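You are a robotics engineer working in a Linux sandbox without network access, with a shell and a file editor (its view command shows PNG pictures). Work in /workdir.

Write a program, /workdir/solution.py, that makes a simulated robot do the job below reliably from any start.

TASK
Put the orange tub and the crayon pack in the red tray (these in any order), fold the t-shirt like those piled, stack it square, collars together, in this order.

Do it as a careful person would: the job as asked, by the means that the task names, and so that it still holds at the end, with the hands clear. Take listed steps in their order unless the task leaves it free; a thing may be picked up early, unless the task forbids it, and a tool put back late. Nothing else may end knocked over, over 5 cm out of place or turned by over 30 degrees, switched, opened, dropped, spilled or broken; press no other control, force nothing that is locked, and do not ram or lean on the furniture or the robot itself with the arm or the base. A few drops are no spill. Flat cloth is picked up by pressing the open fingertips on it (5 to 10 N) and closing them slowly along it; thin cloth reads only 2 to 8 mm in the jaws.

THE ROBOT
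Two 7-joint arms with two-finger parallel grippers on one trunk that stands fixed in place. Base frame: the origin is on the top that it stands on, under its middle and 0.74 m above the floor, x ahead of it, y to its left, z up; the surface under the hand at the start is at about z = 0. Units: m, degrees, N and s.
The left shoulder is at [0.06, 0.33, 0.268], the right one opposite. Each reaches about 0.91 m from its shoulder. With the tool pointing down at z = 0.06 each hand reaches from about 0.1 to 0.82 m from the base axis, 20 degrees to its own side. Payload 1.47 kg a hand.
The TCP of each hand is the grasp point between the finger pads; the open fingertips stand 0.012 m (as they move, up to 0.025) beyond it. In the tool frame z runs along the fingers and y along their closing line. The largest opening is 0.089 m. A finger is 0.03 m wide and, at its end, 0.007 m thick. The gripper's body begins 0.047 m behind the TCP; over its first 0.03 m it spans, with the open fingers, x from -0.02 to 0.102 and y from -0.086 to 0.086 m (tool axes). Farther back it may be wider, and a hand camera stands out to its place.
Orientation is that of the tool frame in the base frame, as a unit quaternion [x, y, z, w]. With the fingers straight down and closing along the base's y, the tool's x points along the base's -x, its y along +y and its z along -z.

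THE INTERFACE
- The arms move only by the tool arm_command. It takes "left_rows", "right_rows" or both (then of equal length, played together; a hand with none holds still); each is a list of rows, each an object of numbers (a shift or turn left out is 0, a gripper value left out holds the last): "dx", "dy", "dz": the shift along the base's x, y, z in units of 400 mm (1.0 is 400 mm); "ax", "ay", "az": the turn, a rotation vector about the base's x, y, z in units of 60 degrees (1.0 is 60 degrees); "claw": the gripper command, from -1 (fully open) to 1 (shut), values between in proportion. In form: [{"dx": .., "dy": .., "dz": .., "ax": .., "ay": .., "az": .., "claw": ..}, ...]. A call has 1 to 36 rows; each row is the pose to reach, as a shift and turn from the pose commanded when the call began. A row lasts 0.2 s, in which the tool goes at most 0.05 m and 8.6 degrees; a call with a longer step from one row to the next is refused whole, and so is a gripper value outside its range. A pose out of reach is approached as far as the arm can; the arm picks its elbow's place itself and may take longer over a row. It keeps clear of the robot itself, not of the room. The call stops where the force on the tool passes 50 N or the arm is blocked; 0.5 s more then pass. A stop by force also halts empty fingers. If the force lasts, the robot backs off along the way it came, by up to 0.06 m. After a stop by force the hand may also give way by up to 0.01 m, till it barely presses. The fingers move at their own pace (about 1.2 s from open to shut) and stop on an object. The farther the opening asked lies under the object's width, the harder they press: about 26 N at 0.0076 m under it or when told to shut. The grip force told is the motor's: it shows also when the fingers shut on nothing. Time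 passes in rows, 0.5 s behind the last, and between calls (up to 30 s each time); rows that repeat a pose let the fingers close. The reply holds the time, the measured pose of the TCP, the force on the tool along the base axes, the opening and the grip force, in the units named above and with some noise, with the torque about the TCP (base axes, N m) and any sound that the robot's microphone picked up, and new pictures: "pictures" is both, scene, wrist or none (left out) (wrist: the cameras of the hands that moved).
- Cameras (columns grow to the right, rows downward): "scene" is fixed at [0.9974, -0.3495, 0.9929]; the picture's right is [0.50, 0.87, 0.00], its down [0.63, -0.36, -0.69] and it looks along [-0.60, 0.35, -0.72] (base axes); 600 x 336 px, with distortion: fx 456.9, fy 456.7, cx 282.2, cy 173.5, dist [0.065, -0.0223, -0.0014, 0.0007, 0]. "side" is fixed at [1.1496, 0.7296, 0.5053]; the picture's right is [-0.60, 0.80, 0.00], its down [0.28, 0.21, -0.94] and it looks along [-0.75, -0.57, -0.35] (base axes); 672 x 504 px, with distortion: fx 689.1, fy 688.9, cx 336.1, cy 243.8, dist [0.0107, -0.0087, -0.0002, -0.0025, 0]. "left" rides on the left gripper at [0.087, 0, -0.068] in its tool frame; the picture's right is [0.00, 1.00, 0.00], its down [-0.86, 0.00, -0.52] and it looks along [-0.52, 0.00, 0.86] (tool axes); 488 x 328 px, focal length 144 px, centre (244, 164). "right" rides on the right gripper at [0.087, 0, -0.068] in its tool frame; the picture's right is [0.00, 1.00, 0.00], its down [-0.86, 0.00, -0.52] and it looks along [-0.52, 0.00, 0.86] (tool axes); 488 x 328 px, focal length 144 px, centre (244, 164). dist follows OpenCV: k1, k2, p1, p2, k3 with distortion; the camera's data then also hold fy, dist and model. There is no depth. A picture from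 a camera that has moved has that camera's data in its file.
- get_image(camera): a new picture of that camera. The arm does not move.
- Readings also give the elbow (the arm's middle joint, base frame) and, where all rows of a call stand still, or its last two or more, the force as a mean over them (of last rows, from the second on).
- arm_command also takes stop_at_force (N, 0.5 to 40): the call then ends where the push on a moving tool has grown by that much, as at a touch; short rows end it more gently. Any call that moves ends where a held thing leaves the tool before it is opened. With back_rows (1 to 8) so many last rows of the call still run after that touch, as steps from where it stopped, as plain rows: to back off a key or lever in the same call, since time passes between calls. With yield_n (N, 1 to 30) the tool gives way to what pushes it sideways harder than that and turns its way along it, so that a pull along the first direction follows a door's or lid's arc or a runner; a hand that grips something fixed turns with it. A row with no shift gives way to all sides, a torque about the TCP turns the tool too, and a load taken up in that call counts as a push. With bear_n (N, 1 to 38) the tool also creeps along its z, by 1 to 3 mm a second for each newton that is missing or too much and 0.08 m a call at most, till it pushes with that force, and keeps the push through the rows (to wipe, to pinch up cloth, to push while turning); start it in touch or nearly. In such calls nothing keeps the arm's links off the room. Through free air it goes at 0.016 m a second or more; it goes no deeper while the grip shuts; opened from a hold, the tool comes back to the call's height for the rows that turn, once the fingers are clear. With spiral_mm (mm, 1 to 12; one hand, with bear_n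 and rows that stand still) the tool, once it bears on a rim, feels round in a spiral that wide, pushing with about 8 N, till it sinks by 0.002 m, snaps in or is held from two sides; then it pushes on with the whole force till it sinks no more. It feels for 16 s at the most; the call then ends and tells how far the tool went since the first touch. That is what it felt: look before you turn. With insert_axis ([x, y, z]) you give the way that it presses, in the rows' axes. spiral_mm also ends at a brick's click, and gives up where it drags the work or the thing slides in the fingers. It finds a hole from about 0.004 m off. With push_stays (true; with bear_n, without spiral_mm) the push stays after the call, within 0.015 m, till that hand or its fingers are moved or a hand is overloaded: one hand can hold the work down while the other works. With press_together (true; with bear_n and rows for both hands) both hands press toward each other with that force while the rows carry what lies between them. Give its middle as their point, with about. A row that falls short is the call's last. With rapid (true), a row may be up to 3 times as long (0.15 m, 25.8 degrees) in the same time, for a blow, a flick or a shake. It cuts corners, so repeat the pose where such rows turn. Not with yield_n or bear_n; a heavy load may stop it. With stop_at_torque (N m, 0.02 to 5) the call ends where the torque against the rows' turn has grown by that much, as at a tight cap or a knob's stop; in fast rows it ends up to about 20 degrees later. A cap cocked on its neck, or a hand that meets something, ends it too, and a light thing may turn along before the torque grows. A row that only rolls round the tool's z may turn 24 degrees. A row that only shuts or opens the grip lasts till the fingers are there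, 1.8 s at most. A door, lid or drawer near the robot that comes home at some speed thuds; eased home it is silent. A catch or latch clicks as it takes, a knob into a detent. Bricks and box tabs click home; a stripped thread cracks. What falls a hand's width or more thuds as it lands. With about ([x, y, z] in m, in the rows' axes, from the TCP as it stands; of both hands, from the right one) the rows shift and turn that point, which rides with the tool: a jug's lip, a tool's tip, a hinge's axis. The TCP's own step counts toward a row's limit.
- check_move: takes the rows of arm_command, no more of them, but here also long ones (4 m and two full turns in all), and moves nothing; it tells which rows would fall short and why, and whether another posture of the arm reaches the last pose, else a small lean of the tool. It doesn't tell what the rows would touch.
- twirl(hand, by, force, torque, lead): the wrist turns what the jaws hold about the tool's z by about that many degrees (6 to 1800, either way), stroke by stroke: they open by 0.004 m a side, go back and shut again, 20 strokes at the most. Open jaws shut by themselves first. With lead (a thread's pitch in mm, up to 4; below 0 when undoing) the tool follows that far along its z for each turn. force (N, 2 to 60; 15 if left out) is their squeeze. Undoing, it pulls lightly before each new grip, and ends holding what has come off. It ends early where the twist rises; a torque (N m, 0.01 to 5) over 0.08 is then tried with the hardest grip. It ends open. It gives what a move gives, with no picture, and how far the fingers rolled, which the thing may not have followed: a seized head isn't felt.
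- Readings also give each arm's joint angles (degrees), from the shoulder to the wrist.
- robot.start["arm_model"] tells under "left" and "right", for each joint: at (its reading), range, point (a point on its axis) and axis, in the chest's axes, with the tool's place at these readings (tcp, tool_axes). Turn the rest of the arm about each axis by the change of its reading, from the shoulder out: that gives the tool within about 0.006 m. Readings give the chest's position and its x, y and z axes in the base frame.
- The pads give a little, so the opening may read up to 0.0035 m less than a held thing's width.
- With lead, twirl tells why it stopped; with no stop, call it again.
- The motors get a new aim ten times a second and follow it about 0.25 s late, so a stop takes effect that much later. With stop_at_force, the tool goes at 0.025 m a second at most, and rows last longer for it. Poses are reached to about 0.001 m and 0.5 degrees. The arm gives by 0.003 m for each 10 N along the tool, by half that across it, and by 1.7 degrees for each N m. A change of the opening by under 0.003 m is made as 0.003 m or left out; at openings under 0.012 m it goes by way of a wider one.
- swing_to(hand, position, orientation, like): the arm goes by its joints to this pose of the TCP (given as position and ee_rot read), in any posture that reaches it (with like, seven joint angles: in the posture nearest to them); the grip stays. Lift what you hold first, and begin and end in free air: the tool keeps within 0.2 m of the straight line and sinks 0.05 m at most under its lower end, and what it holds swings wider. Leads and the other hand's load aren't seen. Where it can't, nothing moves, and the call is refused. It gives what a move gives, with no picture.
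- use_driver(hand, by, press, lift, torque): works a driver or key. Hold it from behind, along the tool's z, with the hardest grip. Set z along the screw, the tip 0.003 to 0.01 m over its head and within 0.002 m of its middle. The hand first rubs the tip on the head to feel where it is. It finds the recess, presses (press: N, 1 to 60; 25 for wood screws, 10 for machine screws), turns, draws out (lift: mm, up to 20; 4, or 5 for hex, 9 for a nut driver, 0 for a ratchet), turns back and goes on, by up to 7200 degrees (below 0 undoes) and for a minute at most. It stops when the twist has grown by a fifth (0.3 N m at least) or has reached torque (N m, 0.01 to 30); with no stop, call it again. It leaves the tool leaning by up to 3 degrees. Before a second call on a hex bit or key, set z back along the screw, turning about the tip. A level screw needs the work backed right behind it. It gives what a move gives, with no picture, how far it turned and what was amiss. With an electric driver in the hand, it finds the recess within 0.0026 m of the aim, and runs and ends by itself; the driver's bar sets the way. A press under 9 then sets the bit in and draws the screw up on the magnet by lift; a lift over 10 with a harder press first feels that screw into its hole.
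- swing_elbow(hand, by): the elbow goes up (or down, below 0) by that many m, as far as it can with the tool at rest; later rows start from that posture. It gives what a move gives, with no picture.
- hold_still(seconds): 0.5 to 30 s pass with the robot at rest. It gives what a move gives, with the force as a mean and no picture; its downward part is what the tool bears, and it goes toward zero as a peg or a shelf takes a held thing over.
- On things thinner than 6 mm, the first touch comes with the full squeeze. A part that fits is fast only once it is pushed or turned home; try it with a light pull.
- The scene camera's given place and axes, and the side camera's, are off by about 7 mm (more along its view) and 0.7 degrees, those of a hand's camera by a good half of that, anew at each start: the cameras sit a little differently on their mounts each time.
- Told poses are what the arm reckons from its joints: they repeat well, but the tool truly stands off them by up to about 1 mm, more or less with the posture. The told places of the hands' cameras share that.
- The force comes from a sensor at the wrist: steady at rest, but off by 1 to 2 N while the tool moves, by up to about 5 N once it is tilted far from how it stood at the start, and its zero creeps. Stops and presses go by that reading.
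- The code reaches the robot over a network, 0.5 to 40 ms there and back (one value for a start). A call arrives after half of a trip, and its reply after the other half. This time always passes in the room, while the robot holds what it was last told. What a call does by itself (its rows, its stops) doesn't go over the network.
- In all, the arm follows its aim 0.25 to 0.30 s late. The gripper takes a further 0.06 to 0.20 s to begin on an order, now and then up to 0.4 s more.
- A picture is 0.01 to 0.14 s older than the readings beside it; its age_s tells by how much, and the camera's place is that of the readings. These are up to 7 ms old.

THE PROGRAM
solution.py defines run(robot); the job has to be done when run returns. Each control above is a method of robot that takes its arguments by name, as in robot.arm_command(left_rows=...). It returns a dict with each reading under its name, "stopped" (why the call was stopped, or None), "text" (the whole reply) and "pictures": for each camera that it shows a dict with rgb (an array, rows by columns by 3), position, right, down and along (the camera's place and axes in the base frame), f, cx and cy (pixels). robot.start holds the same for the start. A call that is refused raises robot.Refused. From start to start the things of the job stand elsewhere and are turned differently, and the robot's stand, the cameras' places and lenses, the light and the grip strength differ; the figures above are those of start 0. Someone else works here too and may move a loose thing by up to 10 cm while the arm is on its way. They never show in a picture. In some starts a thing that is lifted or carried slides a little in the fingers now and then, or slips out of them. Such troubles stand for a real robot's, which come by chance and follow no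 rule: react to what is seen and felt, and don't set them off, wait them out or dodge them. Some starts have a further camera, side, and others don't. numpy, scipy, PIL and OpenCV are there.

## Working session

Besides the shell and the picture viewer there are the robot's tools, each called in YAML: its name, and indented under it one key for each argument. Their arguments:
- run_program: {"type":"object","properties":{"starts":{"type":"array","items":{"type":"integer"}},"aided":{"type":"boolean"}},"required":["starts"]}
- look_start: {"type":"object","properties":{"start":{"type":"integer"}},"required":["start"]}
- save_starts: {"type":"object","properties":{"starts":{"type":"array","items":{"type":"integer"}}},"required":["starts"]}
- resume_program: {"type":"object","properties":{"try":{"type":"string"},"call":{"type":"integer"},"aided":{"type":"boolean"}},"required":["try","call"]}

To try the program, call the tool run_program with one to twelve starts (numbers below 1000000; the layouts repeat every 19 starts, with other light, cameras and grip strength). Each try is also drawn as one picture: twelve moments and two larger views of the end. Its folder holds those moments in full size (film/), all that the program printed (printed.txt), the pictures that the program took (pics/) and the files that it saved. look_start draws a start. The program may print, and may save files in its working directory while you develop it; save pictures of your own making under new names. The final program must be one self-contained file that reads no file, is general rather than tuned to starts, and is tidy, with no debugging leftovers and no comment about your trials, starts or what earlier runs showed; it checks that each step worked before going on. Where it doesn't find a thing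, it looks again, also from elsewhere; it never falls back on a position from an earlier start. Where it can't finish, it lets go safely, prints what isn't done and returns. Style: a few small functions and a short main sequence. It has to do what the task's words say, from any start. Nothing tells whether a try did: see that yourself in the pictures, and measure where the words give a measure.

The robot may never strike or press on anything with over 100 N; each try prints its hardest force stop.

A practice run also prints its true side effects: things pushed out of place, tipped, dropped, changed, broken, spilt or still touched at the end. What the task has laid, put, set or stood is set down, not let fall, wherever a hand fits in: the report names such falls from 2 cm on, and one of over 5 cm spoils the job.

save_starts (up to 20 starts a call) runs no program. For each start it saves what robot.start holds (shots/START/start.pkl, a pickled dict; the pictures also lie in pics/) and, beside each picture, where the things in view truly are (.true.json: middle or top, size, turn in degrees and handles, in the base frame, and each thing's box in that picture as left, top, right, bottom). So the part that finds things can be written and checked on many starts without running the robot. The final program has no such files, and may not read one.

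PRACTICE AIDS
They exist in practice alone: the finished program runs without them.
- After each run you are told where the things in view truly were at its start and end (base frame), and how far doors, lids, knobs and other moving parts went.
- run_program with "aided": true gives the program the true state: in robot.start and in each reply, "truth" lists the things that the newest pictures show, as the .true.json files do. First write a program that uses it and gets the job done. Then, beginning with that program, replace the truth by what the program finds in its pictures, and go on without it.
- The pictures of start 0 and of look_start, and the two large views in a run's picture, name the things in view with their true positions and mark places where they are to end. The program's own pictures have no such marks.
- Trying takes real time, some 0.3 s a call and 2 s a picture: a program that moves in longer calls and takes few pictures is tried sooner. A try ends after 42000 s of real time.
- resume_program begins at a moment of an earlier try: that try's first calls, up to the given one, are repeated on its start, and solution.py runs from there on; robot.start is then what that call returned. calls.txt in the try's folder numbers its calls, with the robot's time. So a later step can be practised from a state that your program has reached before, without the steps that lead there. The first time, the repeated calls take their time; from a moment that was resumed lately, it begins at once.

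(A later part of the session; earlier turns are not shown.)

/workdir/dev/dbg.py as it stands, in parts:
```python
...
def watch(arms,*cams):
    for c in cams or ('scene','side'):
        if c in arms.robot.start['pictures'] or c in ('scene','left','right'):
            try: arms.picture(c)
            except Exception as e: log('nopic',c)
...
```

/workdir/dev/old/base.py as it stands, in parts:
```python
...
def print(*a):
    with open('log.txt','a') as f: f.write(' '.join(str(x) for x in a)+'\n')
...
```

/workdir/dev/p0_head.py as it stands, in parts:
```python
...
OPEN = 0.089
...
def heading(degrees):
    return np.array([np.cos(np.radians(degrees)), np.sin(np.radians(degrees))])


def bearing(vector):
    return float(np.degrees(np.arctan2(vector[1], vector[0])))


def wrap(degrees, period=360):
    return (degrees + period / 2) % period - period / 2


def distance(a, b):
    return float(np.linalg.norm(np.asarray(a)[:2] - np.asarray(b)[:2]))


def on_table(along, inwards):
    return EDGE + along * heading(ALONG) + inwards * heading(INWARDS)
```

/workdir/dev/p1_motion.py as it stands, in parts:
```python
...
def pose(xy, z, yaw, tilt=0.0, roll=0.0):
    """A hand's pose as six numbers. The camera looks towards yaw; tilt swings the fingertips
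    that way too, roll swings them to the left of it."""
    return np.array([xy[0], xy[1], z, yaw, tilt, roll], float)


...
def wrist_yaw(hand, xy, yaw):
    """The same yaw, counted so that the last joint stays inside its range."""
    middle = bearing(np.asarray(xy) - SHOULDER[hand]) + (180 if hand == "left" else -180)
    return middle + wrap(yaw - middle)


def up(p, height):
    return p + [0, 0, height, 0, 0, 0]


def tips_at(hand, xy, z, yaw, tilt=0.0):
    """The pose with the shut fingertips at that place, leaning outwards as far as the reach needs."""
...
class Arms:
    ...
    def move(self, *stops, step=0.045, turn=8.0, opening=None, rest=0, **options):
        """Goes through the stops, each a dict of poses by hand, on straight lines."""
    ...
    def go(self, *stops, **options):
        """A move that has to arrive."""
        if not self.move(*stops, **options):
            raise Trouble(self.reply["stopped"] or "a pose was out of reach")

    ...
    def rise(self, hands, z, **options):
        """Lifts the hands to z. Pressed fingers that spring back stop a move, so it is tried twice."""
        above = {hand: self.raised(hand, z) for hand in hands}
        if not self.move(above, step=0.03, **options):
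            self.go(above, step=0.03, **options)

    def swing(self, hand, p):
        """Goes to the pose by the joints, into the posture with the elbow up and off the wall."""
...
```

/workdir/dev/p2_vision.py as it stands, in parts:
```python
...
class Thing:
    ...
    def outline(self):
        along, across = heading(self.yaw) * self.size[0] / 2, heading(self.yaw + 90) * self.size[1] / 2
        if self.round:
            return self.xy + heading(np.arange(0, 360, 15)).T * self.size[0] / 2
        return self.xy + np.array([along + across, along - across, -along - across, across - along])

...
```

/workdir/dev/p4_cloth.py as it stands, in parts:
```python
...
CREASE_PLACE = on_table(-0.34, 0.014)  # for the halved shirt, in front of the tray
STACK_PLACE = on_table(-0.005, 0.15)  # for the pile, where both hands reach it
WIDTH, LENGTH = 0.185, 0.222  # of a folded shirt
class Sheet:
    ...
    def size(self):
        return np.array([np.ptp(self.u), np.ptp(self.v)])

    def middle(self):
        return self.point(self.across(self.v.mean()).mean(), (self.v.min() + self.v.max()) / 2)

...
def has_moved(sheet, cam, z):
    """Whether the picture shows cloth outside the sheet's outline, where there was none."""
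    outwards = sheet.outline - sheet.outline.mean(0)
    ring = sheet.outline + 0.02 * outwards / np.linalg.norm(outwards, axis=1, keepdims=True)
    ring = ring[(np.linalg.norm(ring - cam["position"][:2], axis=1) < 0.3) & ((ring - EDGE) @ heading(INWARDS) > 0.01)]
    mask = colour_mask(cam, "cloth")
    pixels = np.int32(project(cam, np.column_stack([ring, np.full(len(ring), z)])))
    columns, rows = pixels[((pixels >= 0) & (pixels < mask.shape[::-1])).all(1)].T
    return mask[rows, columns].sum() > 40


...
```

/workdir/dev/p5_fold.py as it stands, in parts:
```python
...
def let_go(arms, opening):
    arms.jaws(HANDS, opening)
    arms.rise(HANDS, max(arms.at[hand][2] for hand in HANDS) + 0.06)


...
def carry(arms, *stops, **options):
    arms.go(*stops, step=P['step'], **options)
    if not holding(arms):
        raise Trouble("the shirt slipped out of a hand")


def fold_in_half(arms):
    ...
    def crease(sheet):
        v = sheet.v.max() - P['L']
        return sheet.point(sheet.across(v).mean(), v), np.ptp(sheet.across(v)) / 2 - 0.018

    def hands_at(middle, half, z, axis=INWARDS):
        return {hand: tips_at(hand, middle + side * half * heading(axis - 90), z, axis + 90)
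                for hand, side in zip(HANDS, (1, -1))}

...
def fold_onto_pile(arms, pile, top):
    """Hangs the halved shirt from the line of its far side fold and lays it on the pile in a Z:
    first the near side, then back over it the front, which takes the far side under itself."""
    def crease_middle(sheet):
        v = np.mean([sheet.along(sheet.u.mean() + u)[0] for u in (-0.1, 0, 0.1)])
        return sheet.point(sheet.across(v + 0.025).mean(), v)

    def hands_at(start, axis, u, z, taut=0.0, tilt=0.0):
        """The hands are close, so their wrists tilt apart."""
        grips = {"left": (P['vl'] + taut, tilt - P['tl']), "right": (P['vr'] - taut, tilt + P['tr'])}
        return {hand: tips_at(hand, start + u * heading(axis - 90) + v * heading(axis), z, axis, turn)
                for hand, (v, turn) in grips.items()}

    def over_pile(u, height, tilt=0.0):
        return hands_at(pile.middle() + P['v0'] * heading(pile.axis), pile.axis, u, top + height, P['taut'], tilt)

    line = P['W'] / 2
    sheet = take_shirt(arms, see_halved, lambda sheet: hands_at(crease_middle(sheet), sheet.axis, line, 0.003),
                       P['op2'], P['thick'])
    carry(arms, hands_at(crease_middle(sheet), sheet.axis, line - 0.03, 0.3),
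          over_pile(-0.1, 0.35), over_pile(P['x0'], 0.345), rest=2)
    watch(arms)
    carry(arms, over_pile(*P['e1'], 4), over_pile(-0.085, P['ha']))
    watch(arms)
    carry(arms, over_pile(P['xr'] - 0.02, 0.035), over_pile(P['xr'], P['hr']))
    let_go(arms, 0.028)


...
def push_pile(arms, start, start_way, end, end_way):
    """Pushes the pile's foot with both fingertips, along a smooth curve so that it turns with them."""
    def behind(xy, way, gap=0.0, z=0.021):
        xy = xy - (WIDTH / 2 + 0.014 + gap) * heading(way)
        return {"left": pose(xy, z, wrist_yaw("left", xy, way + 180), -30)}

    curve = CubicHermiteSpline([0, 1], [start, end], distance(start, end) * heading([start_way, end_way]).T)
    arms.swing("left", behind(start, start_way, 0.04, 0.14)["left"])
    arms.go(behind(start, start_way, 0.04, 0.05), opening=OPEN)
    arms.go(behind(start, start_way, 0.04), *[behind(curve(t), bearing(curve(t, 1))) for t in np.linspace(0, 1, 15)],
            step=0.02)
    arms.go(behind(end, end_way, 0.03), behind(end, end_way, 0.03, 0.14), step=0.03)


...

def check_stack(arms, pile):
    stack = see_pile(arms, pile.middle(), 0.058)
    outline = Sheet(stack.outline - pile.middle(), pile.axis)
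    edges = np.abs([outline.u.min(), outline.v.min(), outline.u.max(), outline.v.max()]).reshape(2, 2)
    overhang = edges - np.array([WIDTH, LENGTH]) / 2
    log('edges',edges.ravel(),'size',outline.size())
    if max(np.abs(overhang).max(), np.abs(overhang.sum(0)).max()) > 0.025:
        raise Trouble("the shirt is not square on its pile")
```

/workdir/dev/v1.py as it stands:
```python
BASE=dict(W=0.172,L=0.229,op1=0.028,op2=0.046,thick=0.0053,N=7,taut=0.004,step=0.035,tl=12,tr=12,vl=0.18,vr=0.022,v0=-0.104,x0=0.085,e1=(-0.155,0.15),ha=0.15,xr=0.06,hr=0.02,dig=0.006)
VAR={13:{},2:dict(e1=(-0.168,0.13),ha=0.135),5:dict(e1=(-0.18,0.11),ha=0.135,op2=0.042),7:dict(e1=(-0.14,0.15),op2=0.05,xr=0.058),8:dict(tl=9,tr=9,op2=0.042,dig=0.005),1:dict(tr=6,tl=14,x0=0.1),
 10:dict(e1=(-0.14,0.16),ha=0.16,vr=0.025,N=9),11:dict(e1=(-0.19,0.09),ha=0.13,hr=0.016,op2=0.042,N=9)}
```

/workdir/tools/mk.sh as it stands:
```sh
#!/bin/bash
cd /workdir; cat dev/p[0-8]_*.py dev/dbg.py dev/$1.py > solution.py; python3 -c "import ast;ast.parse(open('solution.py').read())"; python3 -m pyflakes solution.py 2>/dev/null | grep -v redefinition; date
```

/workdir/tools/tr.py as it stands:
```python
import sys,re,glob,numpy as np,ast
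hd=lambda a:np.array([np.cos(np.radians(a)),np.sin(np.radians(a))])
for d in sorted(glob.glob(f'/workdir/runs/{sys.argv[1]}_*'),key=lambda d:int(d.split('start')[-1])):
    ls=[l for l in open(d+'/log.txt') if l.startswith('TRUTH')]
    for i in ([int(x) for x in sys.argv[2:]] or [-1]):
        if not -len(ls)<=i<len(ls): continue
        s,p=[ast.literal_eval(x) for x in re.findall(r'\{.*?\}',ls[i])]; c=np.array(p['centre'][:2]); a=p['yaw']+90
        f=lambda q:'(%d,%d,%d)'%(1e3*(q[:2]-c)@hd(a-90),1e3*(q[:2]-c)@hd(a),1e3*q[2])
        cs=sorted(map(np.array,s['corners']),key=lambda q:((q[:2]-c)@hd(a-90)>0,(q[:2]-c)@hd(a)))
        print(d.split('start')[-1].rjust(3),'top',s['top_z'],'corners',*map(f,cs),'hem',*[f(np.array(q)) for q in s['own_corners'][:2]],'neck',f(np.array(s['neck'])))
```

```bash
cd /workdir && python3 - <<'E'
import glob,json,numpy as np
for s in range(19):
    fs=glob.glob(f'shots/{s}/**/*.true.json',recursive=True) or glob.glob(f'pics/*start{s}_*.true.json')
    T={}
    for f in fs:
        d=json.load(open(f)); d=d if isinstance(d,list) else d.get('things',d)
        for t in d:
            T.setdefault(t['name'],t)
    sh=T.get('blue t-shirt'); p=T.get('folded blue t-shirt')
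    if s==0: print(sh,p)
    if sh and p:
        c=np.array(sh['corners'])[:,:2]; e=sorted([np.linalg.norm(c[i]-c[(i+1)%4]) for i in range(4)])
        print(s,sh.get('size'),np.round(e,3),p['size'],p['yaw'])
    else: print(s,list(T))
E
grep -H "SEE open\|SEE halved" runs/018*/log.txt | cut -c1-120
```

```text
{'name': 'blue t-shirt', 'centre': [0.452, 0.326, 0.002], 'corners': [[0.192, 0.229, 0.003], [0.498, 0.045, 0.002], [0.733, 0.28, 0.002], [0.549, 0.586, 0.003]], 'top_z': 0.008, 'own_corners': [[0.498, 0.045, 0.002], [0.733, 0.28, 0.002], [0.549, 0.586, 0.003], [0.192, 0.229, 0.003]], 'lies_open': 1.0, 'neck': [0.308, 0.47, 0.002], 'box': [237, 299, 585, 505]} None
0 ['orange tub', 'odds tray', 'crayon pack', 'blue t-shirt', 'red tray']
1 None [0.332 0.357 0.357 0.505] [0.189, 0.229, 0.021] 15.0
2 ['orange tub', 'odds tray', 'crayon pack', 'blue t-shirt', 'red tray']
3 None [0.333 0.357 0.357 0.505] [0.189, 0.229, 0.021] 24.0
4 ['orange tub', 'odds tray', 'crayon pack', 'blue t-shirt', 'red tray']
5 None [0.332 0.357 0.357 0.505] [0.189, 0.229, 0.021] 54.0
6 None [0.332 0.357 0.357 0.505] [0.189, 0.229, 0.021] 46.0
7 None [0.333 0.357 0.357 0.505] [0.189, 0.229, 0.021] 45.0
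8 ['orange tub', 'odds tray', 'crayon pack', 'blue t-shirt']
9 None [0.333 0.356 0.356 0.504] [0.189, 0.229, 0.021] 25.0
10 ['orange tub', 'odds tray', 'crayon pack', 'blue t-shirt', 'red tray']
11 ['orange tub', 'odds tray', 'crayon pack', 'blue t-shirt', 'red tray']
12 ['orange tub', 'odds tray', 'crayon pack', 'blue t-shirt', 'red tray']
13 None [0.332 0.357 0.357 0.504] [0.189, 0.229, 0.021] 50.0
14 ['orange tub', 'odds tray', 'crayon pack', 'blue t-shirt', 'red tray']
15 ['orange tub', 'odds tray', 'crayon pack', 'blue t-shirt']
16 ['orange tub', 'odds tray', 'crayon pack', 'blue t-shirt', 'red tray']
17 ['orange tub', 'odds tray', 'crayon pack', 'blue t-shirt', 'red tray']
18 None [0.332 0.357 0.357 0.505] [0.189, 0.229, 0.021] 42.0
runs/018_start1/log.txt:SEE open_shirt [-0.0006, 0.2219] 135.1 [0.502, 0.4337]
runs/018_start1/log.txt:SEE halved_shirt [-0.3346, 0.0746] 135.2 [0.4217, 0.2317]
runs/018_start1/log.txt:SEE halved_shirt [-0.3341, 0.0742] 135.4 [0.4219, 0.2321]
runs/018_start10/log.txt:SEE open_shirt [-0.0392, 0.1785] 135.6 [0.5125, 0.447]
runs/018_start10/log.txt:SEE halved_shirt [-0.3203, 0.0675] 136.2 [0.4084, 0.2268]
runs/018_start10/log.txt:SEE halved_shirt [-0.3208, 0.0671] 135.9 [0.4106, 0.2266]
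runs/018_start11/log.txt:SEE open_shirt [0.0028, 0.2196] 134.9 [0.5116, 0.4387]
runs/018_start11/log.txt:SEE halved_shirt [-0.3455, 0.0687] 134.8 [0.4203, 0.2275]
runs/018_start11/log.txt:SEE halved_shirt [-0.3462, 0.067] 135.0 [0.4198, 0.2301]
runs/018_start13/log.txt:SEE open_shirt [-0.021, 0.2216] 134.4 [0.5095, 0.4398]
runs/018_start13/log.txt:SEE halved_shirt [-0.3372, 0.0741] 134.5 [0.419, 0.2275]
runs/018_start13/log.txt:SEE halved_shirt [-0.3376, 0.0748] 134.6 [0.4194, 0.2267]
runs/018_start2/log.txt:SEE open_shirt [-0.0386, 0.2094] 136.2 [0.5138, 0.4461]
runs/018_start2/log.txt:SEE halved_shirt [-0.3379, 0.0667] 135.0 [0.4444, 0.2221]
runs/018_start2/log.txt:SEE halved_shirt [-0.3372, 0.067] 134.8 [0.443, 0.2226]
runs/018_start2/log.txt:SEE halved_shirt [-0.3386, 0.0653] 135.4 [0.4451, 0.2243]
runs/018_start2/log.txt:SEE halved_shirt [-0.3379, 0.0649] 135.4 [0.4446, 0.224]
runs/018_start5/log.txt:SEE open_shirt [-0.0001, 0.2292] 134.6 [0.5238, 0.4545]
runs/018_start5/log.txt:SEE halved_shirt [-0.34, 0.0687] 135.0 [0.4452, 0.2138]
runs/018_start5/log.txt:SEE halved_shirt [-0.3385, 0.0678] 134.7 [0.4473, 0.2152]
runs/018_start7/log.txt:SEE open_shirt [-0.0277, 0.2377] 133.9 [0.5128, 0.4464]
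runs/018_start7/log.txt:SEE halved_shirt [-0.337, 0.063] 134.8 [0.4232, 0.2203]
runs/018_start7/log.txt:SEE halved_shirt [-0.3362, 0.0617] 134.8 [0.4229, 0.2179]
runs/018_start7/log.txt:SEE halved_shirt [-0.3368, 0.062] 134.8 [0.4238, 0.2211]
runs/018_start7/log.txt:SEE halved_shirt [-0.3371, 0.0622] 134.9 [0.4236, 0.221]
runs/018_start8/log.txt:SEE open_shirt [-0.0023, 0.2258] 134.8 [0.5195, 0.4484]
runs/018_start8/log.txt:SEE halved_shirt [-0.3362, 0.0755] 134.5 [0.4343, 0.224]
runs/018_start8/log.txt:SEE halved_shirt [-0.3347, 0.0756] 134.5 [0.4327, 0.2254]
```

```bash
cd /workdir && python3 tools/tr.py 017 0; grep -h "^{'" runs/017_*/log.txt | cut -c1-330
```

```text
{'W': 0.182, 'L': 0.229, 'op1': 0.028, 'op2': 0.036, 'ten': 0.004, 'step': 0.035, 'N0': 6, 'seg': 1, 'tl': 12, 'vl': 0.18, 'v0': -0.108, 'x0': 0.08, 'e1': (-0.17, 0.16), 'ha': 0.165, 'xr': 0.076, 'ps': 0.02, 'wu': -0.005}
{'W': 0.182, 'L': 0.229, 'op1': 0.028, 'op2': 0.036, 'ten': 0.012, 'step': 0.035, 'N0': 5, 'seg': 3, 'tl': 12, 'vl': 0.18, 'v0': -0.108, 'x0': 0.08, 'e1': (-0.225, 0.12), 'ha': 0.165, 'xr': 0.076, 'ps': 0.02, 'wu': -0.005}
{'W': 0.182, 'L': 0.229, 'op1': 0.028, 'op2': 0.036, 'ten': 0.008, 'step': 0.035, 'N0': 6, 'seg': 1, 'tl': 12, 'vl': 0.18, 'v0': -0.108, 'x0': 0.08, 'e1': (-0.21, 0.12), 'ha': 0.165, 'xr': 0.076, 'ps': 0.02, 'wu': -0.005}
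{'W': 0.182, 'L': 0.229, 'op1': 0.028, 'op2': 0.036, 'ten': 0.008, 'step': 0.035, 'N0': 6, 'seg': 3, 'tl': 12, 'vl': 0.18, 'v0': -0.108, 'x0': 0.08, 'e1': (-0.19, 0.15), 'ha': 0.165, 'xr': 0.076, 'ps': 0.02, 'wu': -0.005}
{'W': 0.182, 'L': 0.229, 'op1': 0.028, 'op2': 0.036, 'ten': 0.008, 'step': 0.035, 'N0': 6, 'seg': 2, 'tl': 12, 'vl': 0.18, 'v0': -0.108, 'x0': 0.08, 'e1': (-0.23, 0.09), 'ha': 0.165, 'xr': 0.076, 'ps': 0.02, 'wu': -0.005}
{'W': 0.182, 'L': 0.225, 'op1': 0.028, 'op2': 0.036, 'ten': 0.008, 'step': 0.025, 'N0': 6, 'seg': 1, 'tl': 12, 'vl': 0.185, 'v0': -0.108, 'x0': 0.08, 'e1': (-0.21, 0.12), 'ha': 0.165, 'xr': 0.076, 'ps': 0.012, 'wu': -0.005}
{'W': 0.182, 'L': 0.229, 'op1': 0.028, 'op2': 0.032, 'ten': 0.008, 'step': 0.035, 'N0': 6, 'seg': 1, 'tl': 12, 'vl': 0.18, 'v0': -0.108, 'x0': 0.08, 'e1': (-0.19, 0.12), 'ha': 0.15, 'xr': 0.076, 'ps': 0.02, 'wu': -0.005}
{'W': 0.182, 'L': 0.229, 'op1': 0.028, 'op2': 0.036, 'ten': 0.008, 'step': 0.035, 'N0': 6, 'seg': 1, 'tl': 12, 'vl': 0.18, 'v0': -0.108, 'x0': 0.08, 'e1': (-0.21, 0.09), 'ha': 0.14, 'xr': 0.076, 'ps': 0.03, 'wu': -0.005}
```

```bash
cd /workdir && python3 - <<'E'
import re
def sub(f,a,b):
    s=open(f).read(); assert a in s,(f,a); open(f,'w').write(s.replace(a,b))
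sub('dev/p4_cloth.py','''    """Whether the picture shows cloth outside the sheet's outline, where there was none."""
    outwards = sheet.outline - sheet.outline.mean(0)
    ring = sheet.outline + 0.02 * outwards / np.linalg.norm(outwards, axis=1, keepdims=True)
''','''    """Whether the picture shows cloth round the shirt's body, where there was none."""
    body = sheet.outline[np.abs(sheet.u - sheet.u.mean()) < 0.185]
    outwards = body - body.mean(0)
    ring = body + 0.02 * outwards / np.linalg.norm(outwards, axis=1, keepdims=True)
''')
sub('dev/p4_cloth.py','on_table(-0.005, 0.15)','on_table(0.0, 0.15)')
sub('dev/p5_fold.py',"v = sheet.v.max() - P['L']","v = sheet.v.max() - P['L'] * sheet.size()[1]")
sub('dev/p5_fold.py','''    def hands_at(start, axis, u, z, taut=0.0, tilt=0.0):
        """The hands are close, so their wrists tilt apart."""
        grips = {"left": (P['vl'] + taut, tilt - P['tl']), "right": (P['vr'] - taut, tilt + P['tr'])}
        return {hand: tips_at(hand, start + u * heading(axis - 90) + v * heading(axis), z, axis, turn)
                for hand, (v, turn) in grips.items()}

    def over_pile(u, height, tilt=0.0):
        return hands_at(pile.middle() + P['v0'] * heading(pile.axis), pile.axis, u, top + height, P['taut'], tilt)
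''','''    def hands_at(start, axis, u, z, taut=0.0, tilt=0.0, lead=0.0):
        """The hands are close, so their wrists tilt apart."""
        grips = {"left": (u, P['vl'] + taut, tilt - P['tl']), "right": (u - lead, P['vr'] - taut, tilt + P['tr'])}
        return {hand: tips_at(hand, start + u * heading(axis - 90) + v * heading(axis), z, axis, turn)
                for hand, (u, v, turn) in grips.items()}

    def over_pile(u, height, tilt=0.0, lead=0.0):
        return hands_at(pile.middle() + P['v0'] * heading(pile.axis), pile.axis, u, top + height, P['taut'], tilt, lead)
''')
sub('dev/p5_fold.py','''    watch(arms)
    carry(arms, over_pile(*P['e1'], 4), over_pile(-0.085, P['ha']))
    watch(arms)
    carry(arms, over_pile(P['xr'] - 0.02, 0.035), over_pile(P['xr'], P['hr']))
    let_go(arms, 0.028)
''','''    carry(arms, over_pile(*P['e1'], 4, P['skew']), over_pile(-0.08, P['ha']))
    watch(arms, 'side')
    carry(arms, over_pile(P['xr'] - 0.02, P['h2']), over_pile(P['xr'], P['hr']))
    let_go(arms, 0.028)


def pat_flat(arms, pile, top):
    """Presses the near fold down with the open fingertips."""
    for u, v in P['pat']:
        xy = pile.middle() + u * heading(pile.axis - 90) + v * heading(pile.axis)
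        down = pose(xy, top + 0.012, wrist_yaw("left", xy, pile.axis + 90))
        arms.go({"left": up(down, 0.08)}, {"left": up(down, 0.045)}, opening=OPEN)
        arms.move({"left": down}, step=0.01, stop_at_force=P['patN'])
        arms.rise(["left"], down[2] + 0.08)
''')
sub('dev/p5_fold.py','''    def behind(xy, way, gap=0.0, z=0.021):
        xy = xy - (WIDTH / 2 + 0.014 + gap) * heading(way)
        return {"left": pose(xy, z, wrist_yaw("left", xy, way + 180), -30)}

    curve = CubicHermiteSpline([0, 1], [start, end], distance(start, end) * heading([start_way, end_way]).T)
    arms.swing("left", behind(start, start_way, 0.04, 0.14)["left"])
    arms.go(behind(start, start_way, 0.04, 0.05), opening=OPEN)
    arms.go(behind(start, start_way, 0.04), *[behind(curve(t), bearing(curve(t, 1))) for t in np.linspace(0, 1, 15)],
            step=0.02)
    arms.go(behind(end, end_way, 0.03), behind(end, end_way, 0.03, 0.14), step=0.03)
''','''    def behind(xy, way, gap=0.0, z=0.019):
        xy = xy - (WIDTH / 2 + 0.014 + gap) * heading(way)
        return {"left": pose(xy, z, arms.at["left"][3] + wrap(way - arms.at["left"][3]), 20)}

    curve = CubicHermiteSpline([0, 1], [start, end], distance(start, end) * heading([start_way, end_way]).T)
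    arms.swing("left", behind(start, start_way, 0.04, 0.14)["left"])
    arms.go(behind(start, start_way, 0.04, 0.05), opening=OPEN)
    arms.go(behind(start, start_way, 0.04), *[behind(curve(t), bearing(curve(t, 1))) for t in np.linspace(0, 1, 15)],
            step=0.02)
    watch(arms, 'side')
    arms.go(behind(end, end_way, 0.03), behind(end, end_way, 0.03, 0.14), step=0.03)
''')
sub('dev/p6_main.py','''    check_stack(arms, pile)
''','''    check_stack(arms, pile)
    watch(arms)
    if P['pat']:
        pat_flat(arms, pile, top)
        check_stack(arms, pile)
        watch(arms)
''')
sub('dev/p6_main.py','''home)
    watch(arms)
    attempt''','''home)
    attempt''')
open('dev/v1.py','w').write('''BASE=dict(W=0.172,L=0.525,op1=0.028,op2=0.044,thick=0.0053,N=8,taut=0.004,step=0.035,tl=12,tr=9,vl=0.18,vr=0.022,v0=-0.104,x0=0.1,e1=(-0.18,0.1),ha=0.13,xr=0.066,h2=0.035,hr=0.017,dig=0.011,skew=0.0,pat=(),patN=8)
PA=((-0.06,-0.045),(-0.06,0.045)); PB=((-0.045,-0.05),(-0.07,-0.05))
VAR={14:dict(pat=PA),15:dict(skew=0.015,pat=PB,patN=15),18:dict(skew=0.03,e1=(-0.165,0.1)),12:dict(e1=(-0.17,0.075),ha=0.11),16:dict(x0=0.115,e1=(-0.155,0.14),ha=0.14,pat=PA,patN=15),
 17:dict(W=0.178,xr=0.069,skew=0.015),2:dict(skew=0.015,ha=0.1),7:dict(skew=0.015,taut=0.007),5:dict(skew=0.015,e1=(-0.17,0.1)),8:dict(skew=0.015,ha=0.16,h2=0.06),0:dict(skew=0.02,x0=0.115,e1=(-0.17,0.12)),3:dict(skew=0.015,e1=(-0.185,0.07),ha=0.09,h2=0.025)}
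''')
E
tools/mk.sh v1 && python3 tools/mock.py | tail -12
```

```text
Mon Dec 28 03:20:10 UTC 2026
SEE halved_shirt [-0.3353, 0.0673] 135.0 [0.4549, 0.2257]
SEE folded_shirt [0.4194, 0.2558] 140.4 [0.1782, 0.2159]
SEE folded_shirt [0.4194, 0.2558] 140.4 [0.1782, 0.2159]
SEE folded_shirt [0.0119, 0.1027] 136.8 [0.1786, 0.2157]
WORK [0.5513, 0.2435] 136.7718 0.042
SEE halved_shirt [-0.3353, 0.0673] 135.0 [0.4549, 0.2257]
SEE folded_shirt [0.0166, 0.1025] 139.4 [0.1973, 0.2291]
edges [0.0959, 0.1139, 0.1034, 0.116] size [0.1993, 0.2298]
SEE folded_shirt [0.0171, 0.1022] 139.4 [0.1997, 0.232]
SEE folded_shirt [0.4347, 0.2516] 141.4 [0.2003, 0.2333]
HOME [0.7312, 0.6399] 140.382
```

run_program:
  starts: [14,15,18,12,16,17,2,7,5,8,0,3]
  aided: true

```text
start 14: the program ran to its end; ended at 79 s after 53 calls; force stops 0; side effects: none; picture: runs/019_start14/film.png
truly, at the start (base frame, m): orange tub middle [0.338, 0.065, 0.021], turned 19.0 degrees; odds tray top [0.156, 0.085, 0.004], turned 135.0 degrees; crayon pack middle [0.236, -0.082, 0.011], turned 170.0 degrees; blue t-shirt middle [0.452, 0.326, 0.002], its own corners (two of the hem, then the upper outer ends) [[0.498, 0.045, 0.002], [0.733, 0.28, 0.002], [0.549, 0.586, 0.003], [0.192, 0.229, 0.003]], the middle of its top edge [0.308, 0.47, 0.002], 100% lying open; red tray middle [0.156, 0.085, 0.015], turned 135.0 degrees
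truly, at the end (base frame, m): orange tub middle [0.119, 0.123, 0.025], turned 18.0 degrees; odds tray top [0.156, 0.086, 0.004], turned 135.0 degrees; crayon pack middle [0.177, 0.062, 0.015], turned 135.0 degrees; blue t-shirt middle [0.452, 0.326, 0.002], its own corners (two of the hem, then the upper outer ends) [[0.498, 0.045, 0.002], [0.733, 0.28, 0.002], [0.549, 0.586, 0.003], [0.192, 0.229, 0.003]], the middle of its top edge [0.308, 0.47, 0.002], 100% lying open; folded blue t-shirt middle [0.733, 0.599, 0.031], turned 49.0 degrees; red tray middle [0.156, 0.086, 0.015], turned 135.0 degrees; folded blue t-shirt middle [0.727, 0.612, 0.01], turned 47.0 degrees
Not done: folding and stacking the shirt (the shirt could not be pinched up).

start 15: the program ran to its end; ended at 203 s after 128 calls; force stops 0; side effects: none; picture: runs/019_start15/film.png
truly, at the start (base frame, m): orange tub middle [0.449, -0.013, 0.021], turned 57.0 degrees; odds tray top [0.156, 0.085, 0.004], turned 135.0 degrees; crayon pack middle [0.273, -0.136, 0.011], turned -156.0 degrees; blue t-shirt middle [0.452, 0.326, 0.002], its own corners (two of the hem, then the upper outer ends) [[0.498, 0.045, 0.002], [0.733, 0.28, 0.002], [0.549, 0.586, 0.003], [0.192, 0.229, 0.003]], the middle of its top edge [0.308, 0.47, 0.002], 100% lying open
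truly, at the end (base frame, m): orange tub middle [0.128, 0.116, 0.025], turned 56.0 degrees; odds tray top [0.156, 0.086, 0.004], turned 135.0 degrees; crayon pack middle [0.184, 0.057, 0.015], turned 134.0 degrees; blue t-shirt middle [0.792, 0.564, 0.053], its own corners (two of the hem, then the upper outer ends) [[0.739, 0.638, 0.044], [0.77, 0.639, 0.043], [0.736, 0.567, 0.052], [0.826, 0.629, 0.043]], the middle of its top edge [0.734, 0.662, 0.043], 28% lying open; red tray middle [0.156, 0.086, 0.015], turned 135.0 degrees

start 18: the program ran to its end; ended at 166 s after 109 calls; force stops 0; side effects: none; picture: runs/019_start18/film.png
truly, at the start (base frame, m): orange tub middle [0.229, -0.148, 0.021], turned 130.0 degrees; odds tray top [0.156, 0.085, 0.004], turned 135.0 degrees; crayon pack middle [0.348, 0.038, 0.011], turned -62.0 degrees; blue t-shirt middle [0.452, 0.326, 0.002], its own corners (two of the hem, then the upper outer ends) [[0.498, 0.045, 0.002], [0.733, 0.28, 0.002], [0.549, 0.586, 0.003], [0.192, 0.229, 0.003]], the middle of its top edge [0.308, 0.47, 0.002], 100% lying open; folded blue t-shirt middle [0.733, 0.574, 0.031], turned 42.0 degrees; red tray middle [0.156, 0.085, 0.015], turned 135.0 degrees; folded blue t-shirt middle [0.735, 0.589, 0.01], turned 39.0 degrees
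truly, at the end (base frame, m): orange tub middle [0.122, 0.113, 0.025], turned 127.0 degrees; odds tray top [0.156, 0.085, 0.004], turned 135.0 degrees; crayon pack middle [0.181, 0.055, 0.015], turned -45.0 degrees; blue t-shirt middle [0.736, 0.572, 0.054], its own corners (two of the hem, then the upper outer ends) [[0.678, 0.635, 0.043], [0.694, 0.646, 0.045], [0.679, 0.553, 0.051], [0.743, 0.648, 0.043]], the middle of its top edge [0.664, 0.657, 0.035], 28% lying open; red tray middle [0.156, 0.085, 0.015], turned 135.0 degrees

start 12: the program ran to its end; ended at 163 s after 110 calls; force stops 0; side effects: none; picture: runs/019_start12/film.png
truly, at the start (base frame, m): orange tub middle [0.305, 0.022, 0.021], turned -84.0 degrees; odds tray top [0.156, 0.085, 0.004], turned 135.0 degrees; crayon pack middle [0.261, -0.091, 0.011], turned 120.0 degrees; blue t-shirt middle [0.452, 0.308, 0.002], its own corners (two of the hem, then the upper outer ends) [[0.5, 0.027, 0.002], [0.733, 0.264, 0.002], [0.547, 0.568, 0.003], [0.193, 0.208, 0.003]], the middle of its top edge [0.307, 0.45, 0.002], 100% lying open; red tray middle [0.156, 0.085, 0.015], turned 135.0 degrees
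truly, at the end (base frame, m): orange tub middle [0.126, 0.114, 0.025], turned -84.0 degrees; odds tray top [0.156, 0.086, 0.004], turned 135.0 degrees; crayon pack middle [0.185, 0.054, 0.015], turned 136.0 degrees; blue t-shirt middle [0.807, 0.566, 0.054], its own corners (two of the hem, then the upper outer ends) [[0.721, 0.607, 0.043], [0.716, 0.598, 0.048], [0.765, 0.522, 0.051], [0.813, 0.643, 0.043]], the middle of its top edge [0.696, 0.598, 0.05], 26% lying open; folded blue t-shirt middle [0.791, 0.565, 0.031], turned 70.0 degrees; red tray middle [0.156, 0.086, 0.015], turned 135.0 degrees

start 16: the program ran to its end; ended at 188 s after 123 calls; force stops 0; side effects: none; picture: runs/019_start16/film.png
truly, at the start (base frame, m): orange tub middle [0.386, 0.076, 0.021], turned 36.0 degrees; odds tray top [0.156, 0.085, 0.004], turned 135.0 degrees; crayon pack middle [0.228, -0.122, 0.011], turned -128.0 degrees; blue t-shirt middle [0.452, 0.326, 0.002], its own corners (two of the hem, then the upper outer ends) [[0.498, 0.045, 0.002], [0.733, 0.28, 0.002], [0.549, 0.586, 0.003], [0.192, 0.229, 0.003]], the middle of its top edge [0.308, 0.47, 0.002], 100% lying open; red tray middle [0.156, 0.085, 0.015], turned 135.0 degrees
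truly, at the end (base frame, m): orange tub middle [0.121, 0.116, 0.025], turned 35.0 degrees; odds tray top [0.156, 0.086, 0.004], turned 135.0 degrees; crayon pack middle [0.178, 0.055, 0.015], turned -46.0 degrees; blue t-shirt middle [0.759, 0.575, 0.053], its own corners (two of the hem, then the upper outer ends) [[0.703, 0.641, 0.043], [0.707, 0.656, 0.043], [0.692, 0.564, 0.052], [0.777, 0.635, 0.043]], the middle of its top edge [0.697, 0.67, 0.046], 26% lying open; folded blue t-shirt middle [0.75, 0.579, 0.031], turned 36.0 degrees; folded blue t-shirt middle [0.753, 0.595, 0.01], turned 35.0 degrees; red tray middle [0.156, 0.086, 0.015], turned 135.0 degrees

start 17: the program ran to its end; ended at 169 s after 110 calls; force stops 0; side effects: none; picture: runs/019_start17/film.png
truly, at the start (base frame, m): orange tub middle [0.256, 0.156, 0.021], turned -165.0 degrees; odds tray top [0.156, 0.085, 0.004], turned 135.0 degrees; crayon pack middle [0.345, 0.087, 0.011], turned 51.0 degrees; blue t-shirt middle [0.452, 0.326, 0.002], its own corners (two of the hem, then the upper outer ends) [[0.498, 0.045, 0.002], [0.733, 0.28, 0.002], [0.549, 0.586, 0.003], [0.192, 0.229, 0.003]], the middle of its top edge [0.308, 0.47, 0.002], 100% lying open; red tray middle [0.156, 0.085, 0.015], turned 135.0 degrees
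truly, at the end (base frame, m): orange tub middle [0.115, 0.117, 0.025], turned -164.0 degrees; odds tray top [0.156, 0.086, 0.004], turned 135.0 degrees; crayon pack middle [0.176, 0.053, 0.015], turned 135.0 degrees; blue t-shirt middle [0.784, 0.535, 0.054], its own corners (two of the hem, then the upper outer ends) [[0.702, 0.542, 0.043], [0.708, 0.574, 0.043], [0.736, 0.497, 0.056], [0.77, 0.586, 0.043]], the middle of its top edge [0.674, 0.579, 0.043], 29% lying open; red tray middle [0.156, 0.086, 0.015], turned 135.0 degrees

start 2: the program ran to its end; ended at 180 s after 116 calls; force stops 0; side effects: none; picture: runs/019_start2/film.png
truly, at the start (base frame, m): orange tub middle [0.344, -0.029, 0.021], turned 140.0 degrees; odds tray top [0.156, 0.085, 0.004], turned 135.0 degrees; crayon pack middle [0.134, -0.064, 0.011], turned -87.0 degrees; blue t-shirt middle [0.44, 0.292, 0.002], its own corners (two of the hem, then the upper outer ends) [[0.49, 0.011, 0.002], [0.722, 0.249, 0.002], [0.535, 0.553, 0.003], [0.182, 0.192, 0.003]], the middle of its top edge [0.295, 0.434, 0.002], 100% lying open; red tray middle [0.156, 0.085, 0.015], turned 135.0 degrees
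truly, at the end (base frame, m): orange tub middle [0.124, 0.115, 0.025], turned 139.0 degrees; odds tray top [0.156, 0.086, 0.004], turned 135.0 degrees; crayon pack middle [0.18, 0.057, 0.015], turned -45.0 degrees; blue t-shirt middle [0.769, 0.513, 0.054], its own corners (two of the hem, then the upper outer ends) [[0.702, 0.582, 0.043], [0.711, 0.589, 0.044], [0.713, 0.492, 0.058], [0.796, 0.569, 0.043]], the middle of its top edge [0.698, 0.601, 0.045], 27% lying open; folded blue t-shirt middle [0.761, 0.508, 0.031], turned 38.0 degrees; red tray middle [0.156, 0.086, 0.015], turned 135.0 degrees

start 7: the program ran to its end; ended at 189 s after 118 calls; force stops 0; side effects: none; picture: runs/019_start7/film.png
truly, at the start (base frame, m): orange tub middle [0.294, -0.102, 0.021], turned -87.0 degrees; odds tray top [0.156, 0.085, 0.004], turned 135.0 degrees; crayon pack middle [0.355, -0.007, 0.011], turned 173.0 degrees; blue t-shirt middle [0.428, 0.323, 0.002], its own corners (two of the hem, then the upper outer ends) [[0.471, 0.041, 0.002], [0.709, 0.274, 0.002], [0.528, 0.582, 0.003], [0.167, 0.229, 0.003]], the middle of its top edge [0.286, 0.468, 0.002], 100% lying open; folded blue t-shirt middle [0.787, 0.503, 0.031], turned 45.0 degrees; folded blue t-shirt middle [0.786, 0.517, 0.01], turned 42.0 degrees
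truly, at the end (base frame, m): orange tub middle [0.122, 0.114, 0.025], turned -88.0 degrees; odds tray top [0.156, 0.085, 0.004], turned 135.0 degrees; crayon pack middle [0.183, 0.054, 0.015], turned 135.0 degrees; blue t-shirt middle [0.796, 0.501, 0.053], its own corners (two of the hem, then the upper outer ends) [[0.734, 0.554, 0.043], [0.735, 0.572, 0.043], [0.729, 0.502, 0.052], [0.83, 0.55, 0.043]], the middle of its top edge [0.709, 0.576, 0.039], 28% lying open; folded blue t-shirt middle [0.794, 0.494, 0.031], turned 44.0 degrees; folded blue t-shirt middle [0.792, 0.506, 0.01], turned 42.0 degrees; red tray middle [0.156, 0.085, 0.015], turned 135.0 degrees

start 5: the program ran to its end; ended at 170 s after 108 calls; force stops 0; side effects: none; picture: runs/019_start5/film.png
truly, at the start (base frame, m): orange tub middle [0.314, 0.127, 0.021], turned 100.0 degrees; odds tray top [0.156, 0.085, 0.004], turned 135.0 degrees; crayon pack middle [0.254, -0.128, 0.011], turned 96.0 degrees; blue t-shirt middle [0.452, 0.326, 0.002], its own corners (two of the hem, then the upper outer ends) [[0.498, 0.045, 0.002], [0.733, 0.28, 0.002], [0.549, 0.586, 0.003], [0.192, 0.229, 0.003]], the middle of its top edge [0.308, 0.47, 0.002], 100% lying open; red tray middle [0.156, 0.085, 0.015], turned 135.0 degrees; folded blue t-shirt middle [0.75, 0.562, 0.031], turned 54.0 degrees
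truly, at the end (base frame, m): orange tub middle [0.124, 0.116, 0.025], turned 100.0 degrees; odds tray top [0.156, 0.086, 0.004], turned 135.0 degrees; crayon pack middle [0.18, 0.058, 0.015], turned 135.0 degrees; blue t-shirt middle [0.752, 0.574, 0.057], its own corners (two of the hem, then the upper outer ends) [[0.682, 0.624, 0.043], [0.689, 0.626, 0.048], [0.703, 0.546, 0.066], [0.729, 0.62, 0.043]], the middle of its top edge [0.667, 0.645, 0.043], 27% lying open; folded blue t-shirt middle [0.733, 0.576, 0.031], turned 54.0 degrees; folded blue t-shirt middle [0.722, 0.585, 0.01], turned 52.0 degrees; red tray middle [0.156, 0.086, 0.015], turned 135.0 degrees
Not done: folding the shirt onto its pile (the shirt is not square on its pile).

start 8: the program ran to its end; ended at 176 s after 110 calls; force stops 0; side effects: none; picture: runs/019_start8/film.png
truly, at the start (base frame, m): orange tub middle [0.401, 0.014, 0.021], turned -92.0 degrees; odds tray top [0.156, 0.085, 0.004], turned 135.0 degrees; crayon pack middle [0.309, -0.066, 0.011], turned -31.0 degrees; blue t-shirt middle [0.452, 0.326, 0.002], its own corners (two of the hem, then the upper outer ends) [[0.498, 0.045, 0.002], [0.733, 0.28, 0.002], [0.549, 0.586, 0.003], [0.192, 0.229, 0.003]], the middle of its top edge [0.308, 0.47, 0.002], 100% lying open
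truly, at the end (base frame, m): orange tub middle [0.119, 0.116, 0.025], turned -92.0 degrees; odds tray top [0.156, 0.086, 0.004], turned 135.0 degrees; crayon pack middle [0.177, 0.056, 0.015], turned -46.0 degrees; blue t-shirt middle [0.811, 0.539, 0.054], its own corners (two of the hem, then the upper outer ends) [[0.73, 0.56, 0.043], [0.733, 0.6, 0.043], [0.771, 0.53, 0.05], [0.797, 0.583, 0.043]], the middle of its top edge [0.712, 0.594, 0.051], 29% lying open; red tray middle [0.156, 0.086, 0.015], turned 135.0 degrees

start 0: the program ran to its end; ended at 86 s after 53 calls; force stops 0; side effects: none; picture: runs/019_start0/film.png
truly, at the start (base frame, m): orange tub middle [0.47, 0.014, 0.021], turned 41.0 degrees; odds tray top [0.156, 0.085, 0.004], turned 135.0 degrees; crayon pack middle [0.232, -0.11, 0.011], turned -89.0 degrees; blue t-shirt middle [0.452, 0.326, 0.002], its own corners (two of the hem, then the upper outer ends) [[0.498, 0.045, 0.002], [0.733, 0.28, 0.002], [0.549, 0.586, 0.003], [0.192, 0.229, 0.003]], the middle of its top edge [0.308, 0.47, 0.002], 100% lying open; red tray middle [0.156, 0.085, 0.015], turned 135.0 degrees
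truly, at the end (base frame, m): orange tub middle [0.118, 0.119, 0.025], turned 41.0 degrees; odds tray top [0.156, 0.086, 0.004], turned 135.0 degrees; crayon pack middle [0.177, 0.059, 0.015], turned -45.0 degrees; blue t-shirt middle [0.452, 0.326, 0.002], its own corners (two of the hem, then the upper outer ends) [[0.498, 0.045, 0.002], [0.733, 0.28, 0.002], [0.549, 0.586, 0.003], [0.192, 0.229, 0.003]], the middle of its top edge [0.308, 0.47, 0.002], 100% lying open; red tray middle [0.156, 0.086, 0.015], turned 135.0 degrees; folded blue t-shirt middle [0.728, 0.637, 0.031], turned 49.0 degrees; folded blue t-shirt middle [0.722, 0.65, 0.01], turned 46.0 degrees
Not done: folding and stacking the shirt (the shirt could not be pinched up).

start 3: the program ran to its end; ended at 181 s after 118 calls; force stops 0; side effects: none; picture: runs/019_start3/film.png
truly, at the start (base frame, m): orange tub middle [0.316, 0.031, 0.021], turned -147.0 degrees; odds tray top [0.156, 0.085, 0.004], turned 135.0 degrees; crayon pack middle [0.261, -0.139, 0.011], turned 136.0 degrees; blue t-shirt middle [0.419, 0.307, 0.002], its own corners (two of the hem, then the upper outer ends) [[0.454, 0.023, 0.002], [0.699, 0.249, 0.002], [0.527, 0.562, 0.002], [0.156, 0.22, 0.003]], the middle of its top edge [0.282, 0.456, 0.002], 100% lying open; folded blue t-shirt middle [0.773, 0.546, 0.031], turned 24.0 degrees; red tray middle [0.156, 0.085, 0.015], turned 135.0 degrees
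truly, at the end (base frame, m): orange tub middle [0.119, 0.121, 0.025], turned -147.0 degrees; odds tray top [0.156, 0.085, 0.004], turned 135.0 degrees; crayon pack middle [0.18, 0.06, 0.015], turned 135.0 degrees; blue t-shirt middle [0.782, 0.544, 0.053], its own corners (two of the hem, then the upper outer ends) [[0.749, 0.619, 0.043], [0.754, 0.632, 0.043], [0.72, 0.553, 0.054], [0.831, 0.598, 0.043]], the middle of its top edge [0.729, 0.645, 0.043], 27% lying open; folded blue t-shirt middle [0.774, 0.545, 0.031], turned 24.0 degrees; folded blue t-shirt middle [0.774, 0.554, 0.01], turned 22.0 degrees; red tray middle [0.156, 0.085, 0.015], turned 135.0 degrees
```

```bash
cd /workdir; grep -h "moved\|SEE" runs/019_start14/log.txt runs/019_start0/log.txt; python3 tools/tr.py 019 0 1 -1; python3 tools/res.py 019; cat tools/ov.py | head -40
```

```text
SEE open_shirt [-0.0008, 0.2252] 135.1 [0.5157, 0.4477]
moved True
SEE open_shirt [-0.001, 0.227] 135.4 [0.5159, 0.4465]
moved True
SEE open_shirt [-0.0016, 0.2263] 135.3 [0.5156, 0.4468]
moved True
SEE open_shirt [-0.0006, 0.2269] 135.2 [0.5104, 0.4421]
moved True
SEE open_shirt [-0.001, 0.2262] 134.9 [0.5075, 0.4423]
moved True
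SEE open_shirt [-0.0009, 0.2285] 135.2 [0.5076, 0.4402]
moved True
  2 top 0.081 corners (-67,-98,71) (-84,104,56) (87,-100,57) (90,108,53) hem (-4,95,43) (6,95,45) neck (4,112,45)
  2 top 0.081 corners (-67,-98,71) (-84,104,56) (87,-100,57) (90,108,53) hem (-4,95,43) (6,95,45) neck (4,112,45)
  2 top 0.081 corners (-66,-97,71) (-81,104,55) (88,-102,57) (93,106,53) hem (0,94,43) (10,94,44) neck (7,112,45)
  3 top 0.076 corners (-72,-103,61) (-83,107,48) (89,-103,63) (93,103,57) hem (6,78,43) (16,88,43) neck (0,110,43)
  3 top 0.076 corners (-72,-103,61) (-83,107,48) (89,-103,63) (93,103,57) hem (6,78,43) (16,88,43) neck (0,110,43)
  3 top 0.076 corners (-71,-104,60) (-82,106,47) (89,-104,63) (92,103,57) hem (7,77,43) (17,87,43) neck (0,109,43)
  5 top 0.091 corners (-43,-119,63) (-80,86,58) (97,-110,65) (88,92,58) hem (5,69,43) (12,64,48) neck (14,93,43)
  5 top 0.091 corners (-43,-119,63) (-80,86,58) (97,-110,65) (88,92,58) hem (5,69,43) (12,64,48) neck (14,93,43)
  5 top 0.091 corners (-42,-118,63) (-77,86,57) (99,-110,65) (91,92,58) hem (8,69,43) (14,64,48) neck (17,93,43)
  7 top 0.084 corners (-76,-97,63) (-89,113,50) (88,-88,65) (85,122,61) hem (-6,86,43) (6,98,43) neck (-9,118,38)
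  7 top 0.084 corners (-76,-97,63) (-89,113,50) (88,-88,65) (85,122,61) hem (-6,86,43) (6,98,43) neck (-9,118,38)
  7 top 0.083 corners (-74,-97,62) (-84,112,50) (90,-91,65) (89,119,62) hem (-1,84,43) (11,97,43) neck (-4,118,39)
  8 top 0.088 corners (-76,-113,76) (-94,86,54) (91,-109,66) (88,90,53) hem (-13,67,43) (22,82,43) neck (8,98,52)
  8 top 0.088 corners (-76,-113,76) (-94,86,54) (91,-109,66) (88,90,53) hem (-13,67,43) (22,82,43) neck (8,98,52)
  8 top 0.087 corners (-76,-115,75) (-94,85,54) (92,-108,66) (88,90,53) hem (-13,66,43) (23,82,43) neck (8,98,51)
 12 top 0.082 corners (-64,-113,67) (-81,98,52) (81,-110,60) (82,95,66) hem (14,79,43) (4,81,48) neck (-1,101,50)
 12 top 0.082 corners (-64,-113,67) (-81,98,52) (81,-110,60) (82,95,66) hem (14,79,43) (4,81,48) neck (-1,101,50)
 12 top 0.081 corners (-63,-113,66) (-81,98,50) (77,-116,56) (82,94,66) hem (15,80,43) (5,81,48) neck (-1,100,50)
 15 top 0.074 corners (-71,-105,67) (-85,110,54) (88,-103,69) (86,102,54) hem (-7,88,44) (19,75,43) neck (2,111,43)
 15 top 0.071 corners (-77,-101,49) (-88,108,54) (88,-103,69) (83,102,55) hem (-9,86,44) (19,73,43) neck (-1,109,43)
 15 top 0.072 corners (-73,-104,49) (-87,105,54) (91,-104,69) (86,101,55) hem (-6,85,44) (22,71,43) neck (0,108,43)
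 16 top 0.081 corners (-69,-112,67) (-90,100,54) (81,-104,67) (86,100,57) hem (-4,80,43) (6,89,43) neck (7,107,46)
 16 top 0.076 corners (-73,-112,64) (-92,98,52) (80,-103,67) (85,101,58) hem (-5,79,43) (6,89,43) neck (6,105,46)
 16 top 0.076 corners (-68,-114,63) (-89,96,52) (85,-105,67) (90,100,58) hem (-1,77,43) (10,87,43) neck (10,104,46)
 17 top 0.088 corners (-75,-113,71) (-94,96,52) (90,-103,61) (85,110,62) hem (-19,68,43) (12,74,43) neck (4,108,43)
 17 top 0.088 corners (-75,-113,71) (-94,96,52) (90,-103,61) (85,110,62) hem (-19,68,43) (12,74,43) neck (4,108,43)
 17 top 0.087 corners (-73,-113,70) (-91,96,52) (93,-104,60) (90,109,62) hem (-16,67,43) (15,73,43) neck (8,107,43)
 18 top 0.077 corners (-73,-96,67) (-94,119,52) (82,-96,64) (79,117,64) hem (-2,92,43) (16,90,45) neck (1,118,35)
 18 top 0.077 corners (-73,-96,67) (-94,119,52) (82,-96,64) (79,117,64) hem (-2,92,43) (16,90,45) neck (1,118,35)
 18 top 0.077 corners (-71,-97,67) (-91,119,52) (85,-96,64) (84,116,64) hem (0,92,43) (19,89,45) neck (4,117,35)
/workdir/runs/019_start0 no work
/workdir/runs/019_start14 no work
import sys,re,glob,numpy as np,cv2
sys.path.insert(0,'/workdir/tools'); from geo import *
U=np.array([.7071,.7071]);V=np.array([-.7071,.7071]);O=np.array([0.6155,0.1625]); S=lambda u,v:O+u*U+v*V
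hd=lambda a:np.array([np.cos(np.radians(a)),np.sin(np.radians(a))])
def view(run,name,c,a,z,w=0.44,h=0.34,res=0.001,slab=True,pts=(),label=''):
    cam=loadpic(f'{run}/{name}.png'); im=np.ascontiguousarray(ortho(cam,c,a-90,w,h,res,z))
    im=np.clip(im*(170/np.percentile(im.max(2),80)),0,255).astype(np.uint8)
    px=lambda u,v:(int(round((u+w/2)/res)),int(round((h/2-v)/res)))
    if slab: cv2.rectangle(im,px(-0.0945,0.1145),px(0.0945,-0.1145),(255,255,0),1)
    for p in pts: cv2.drawMarker(im,px((p-c)@hd(a-90),(p-c)@hd(a)),(255,0,0),0,10,1)
    cv2.putText(im,label or run.split('start')[-1]+' '+name,(4,14),0,0.5,(255,0,0),1)
    return im
```

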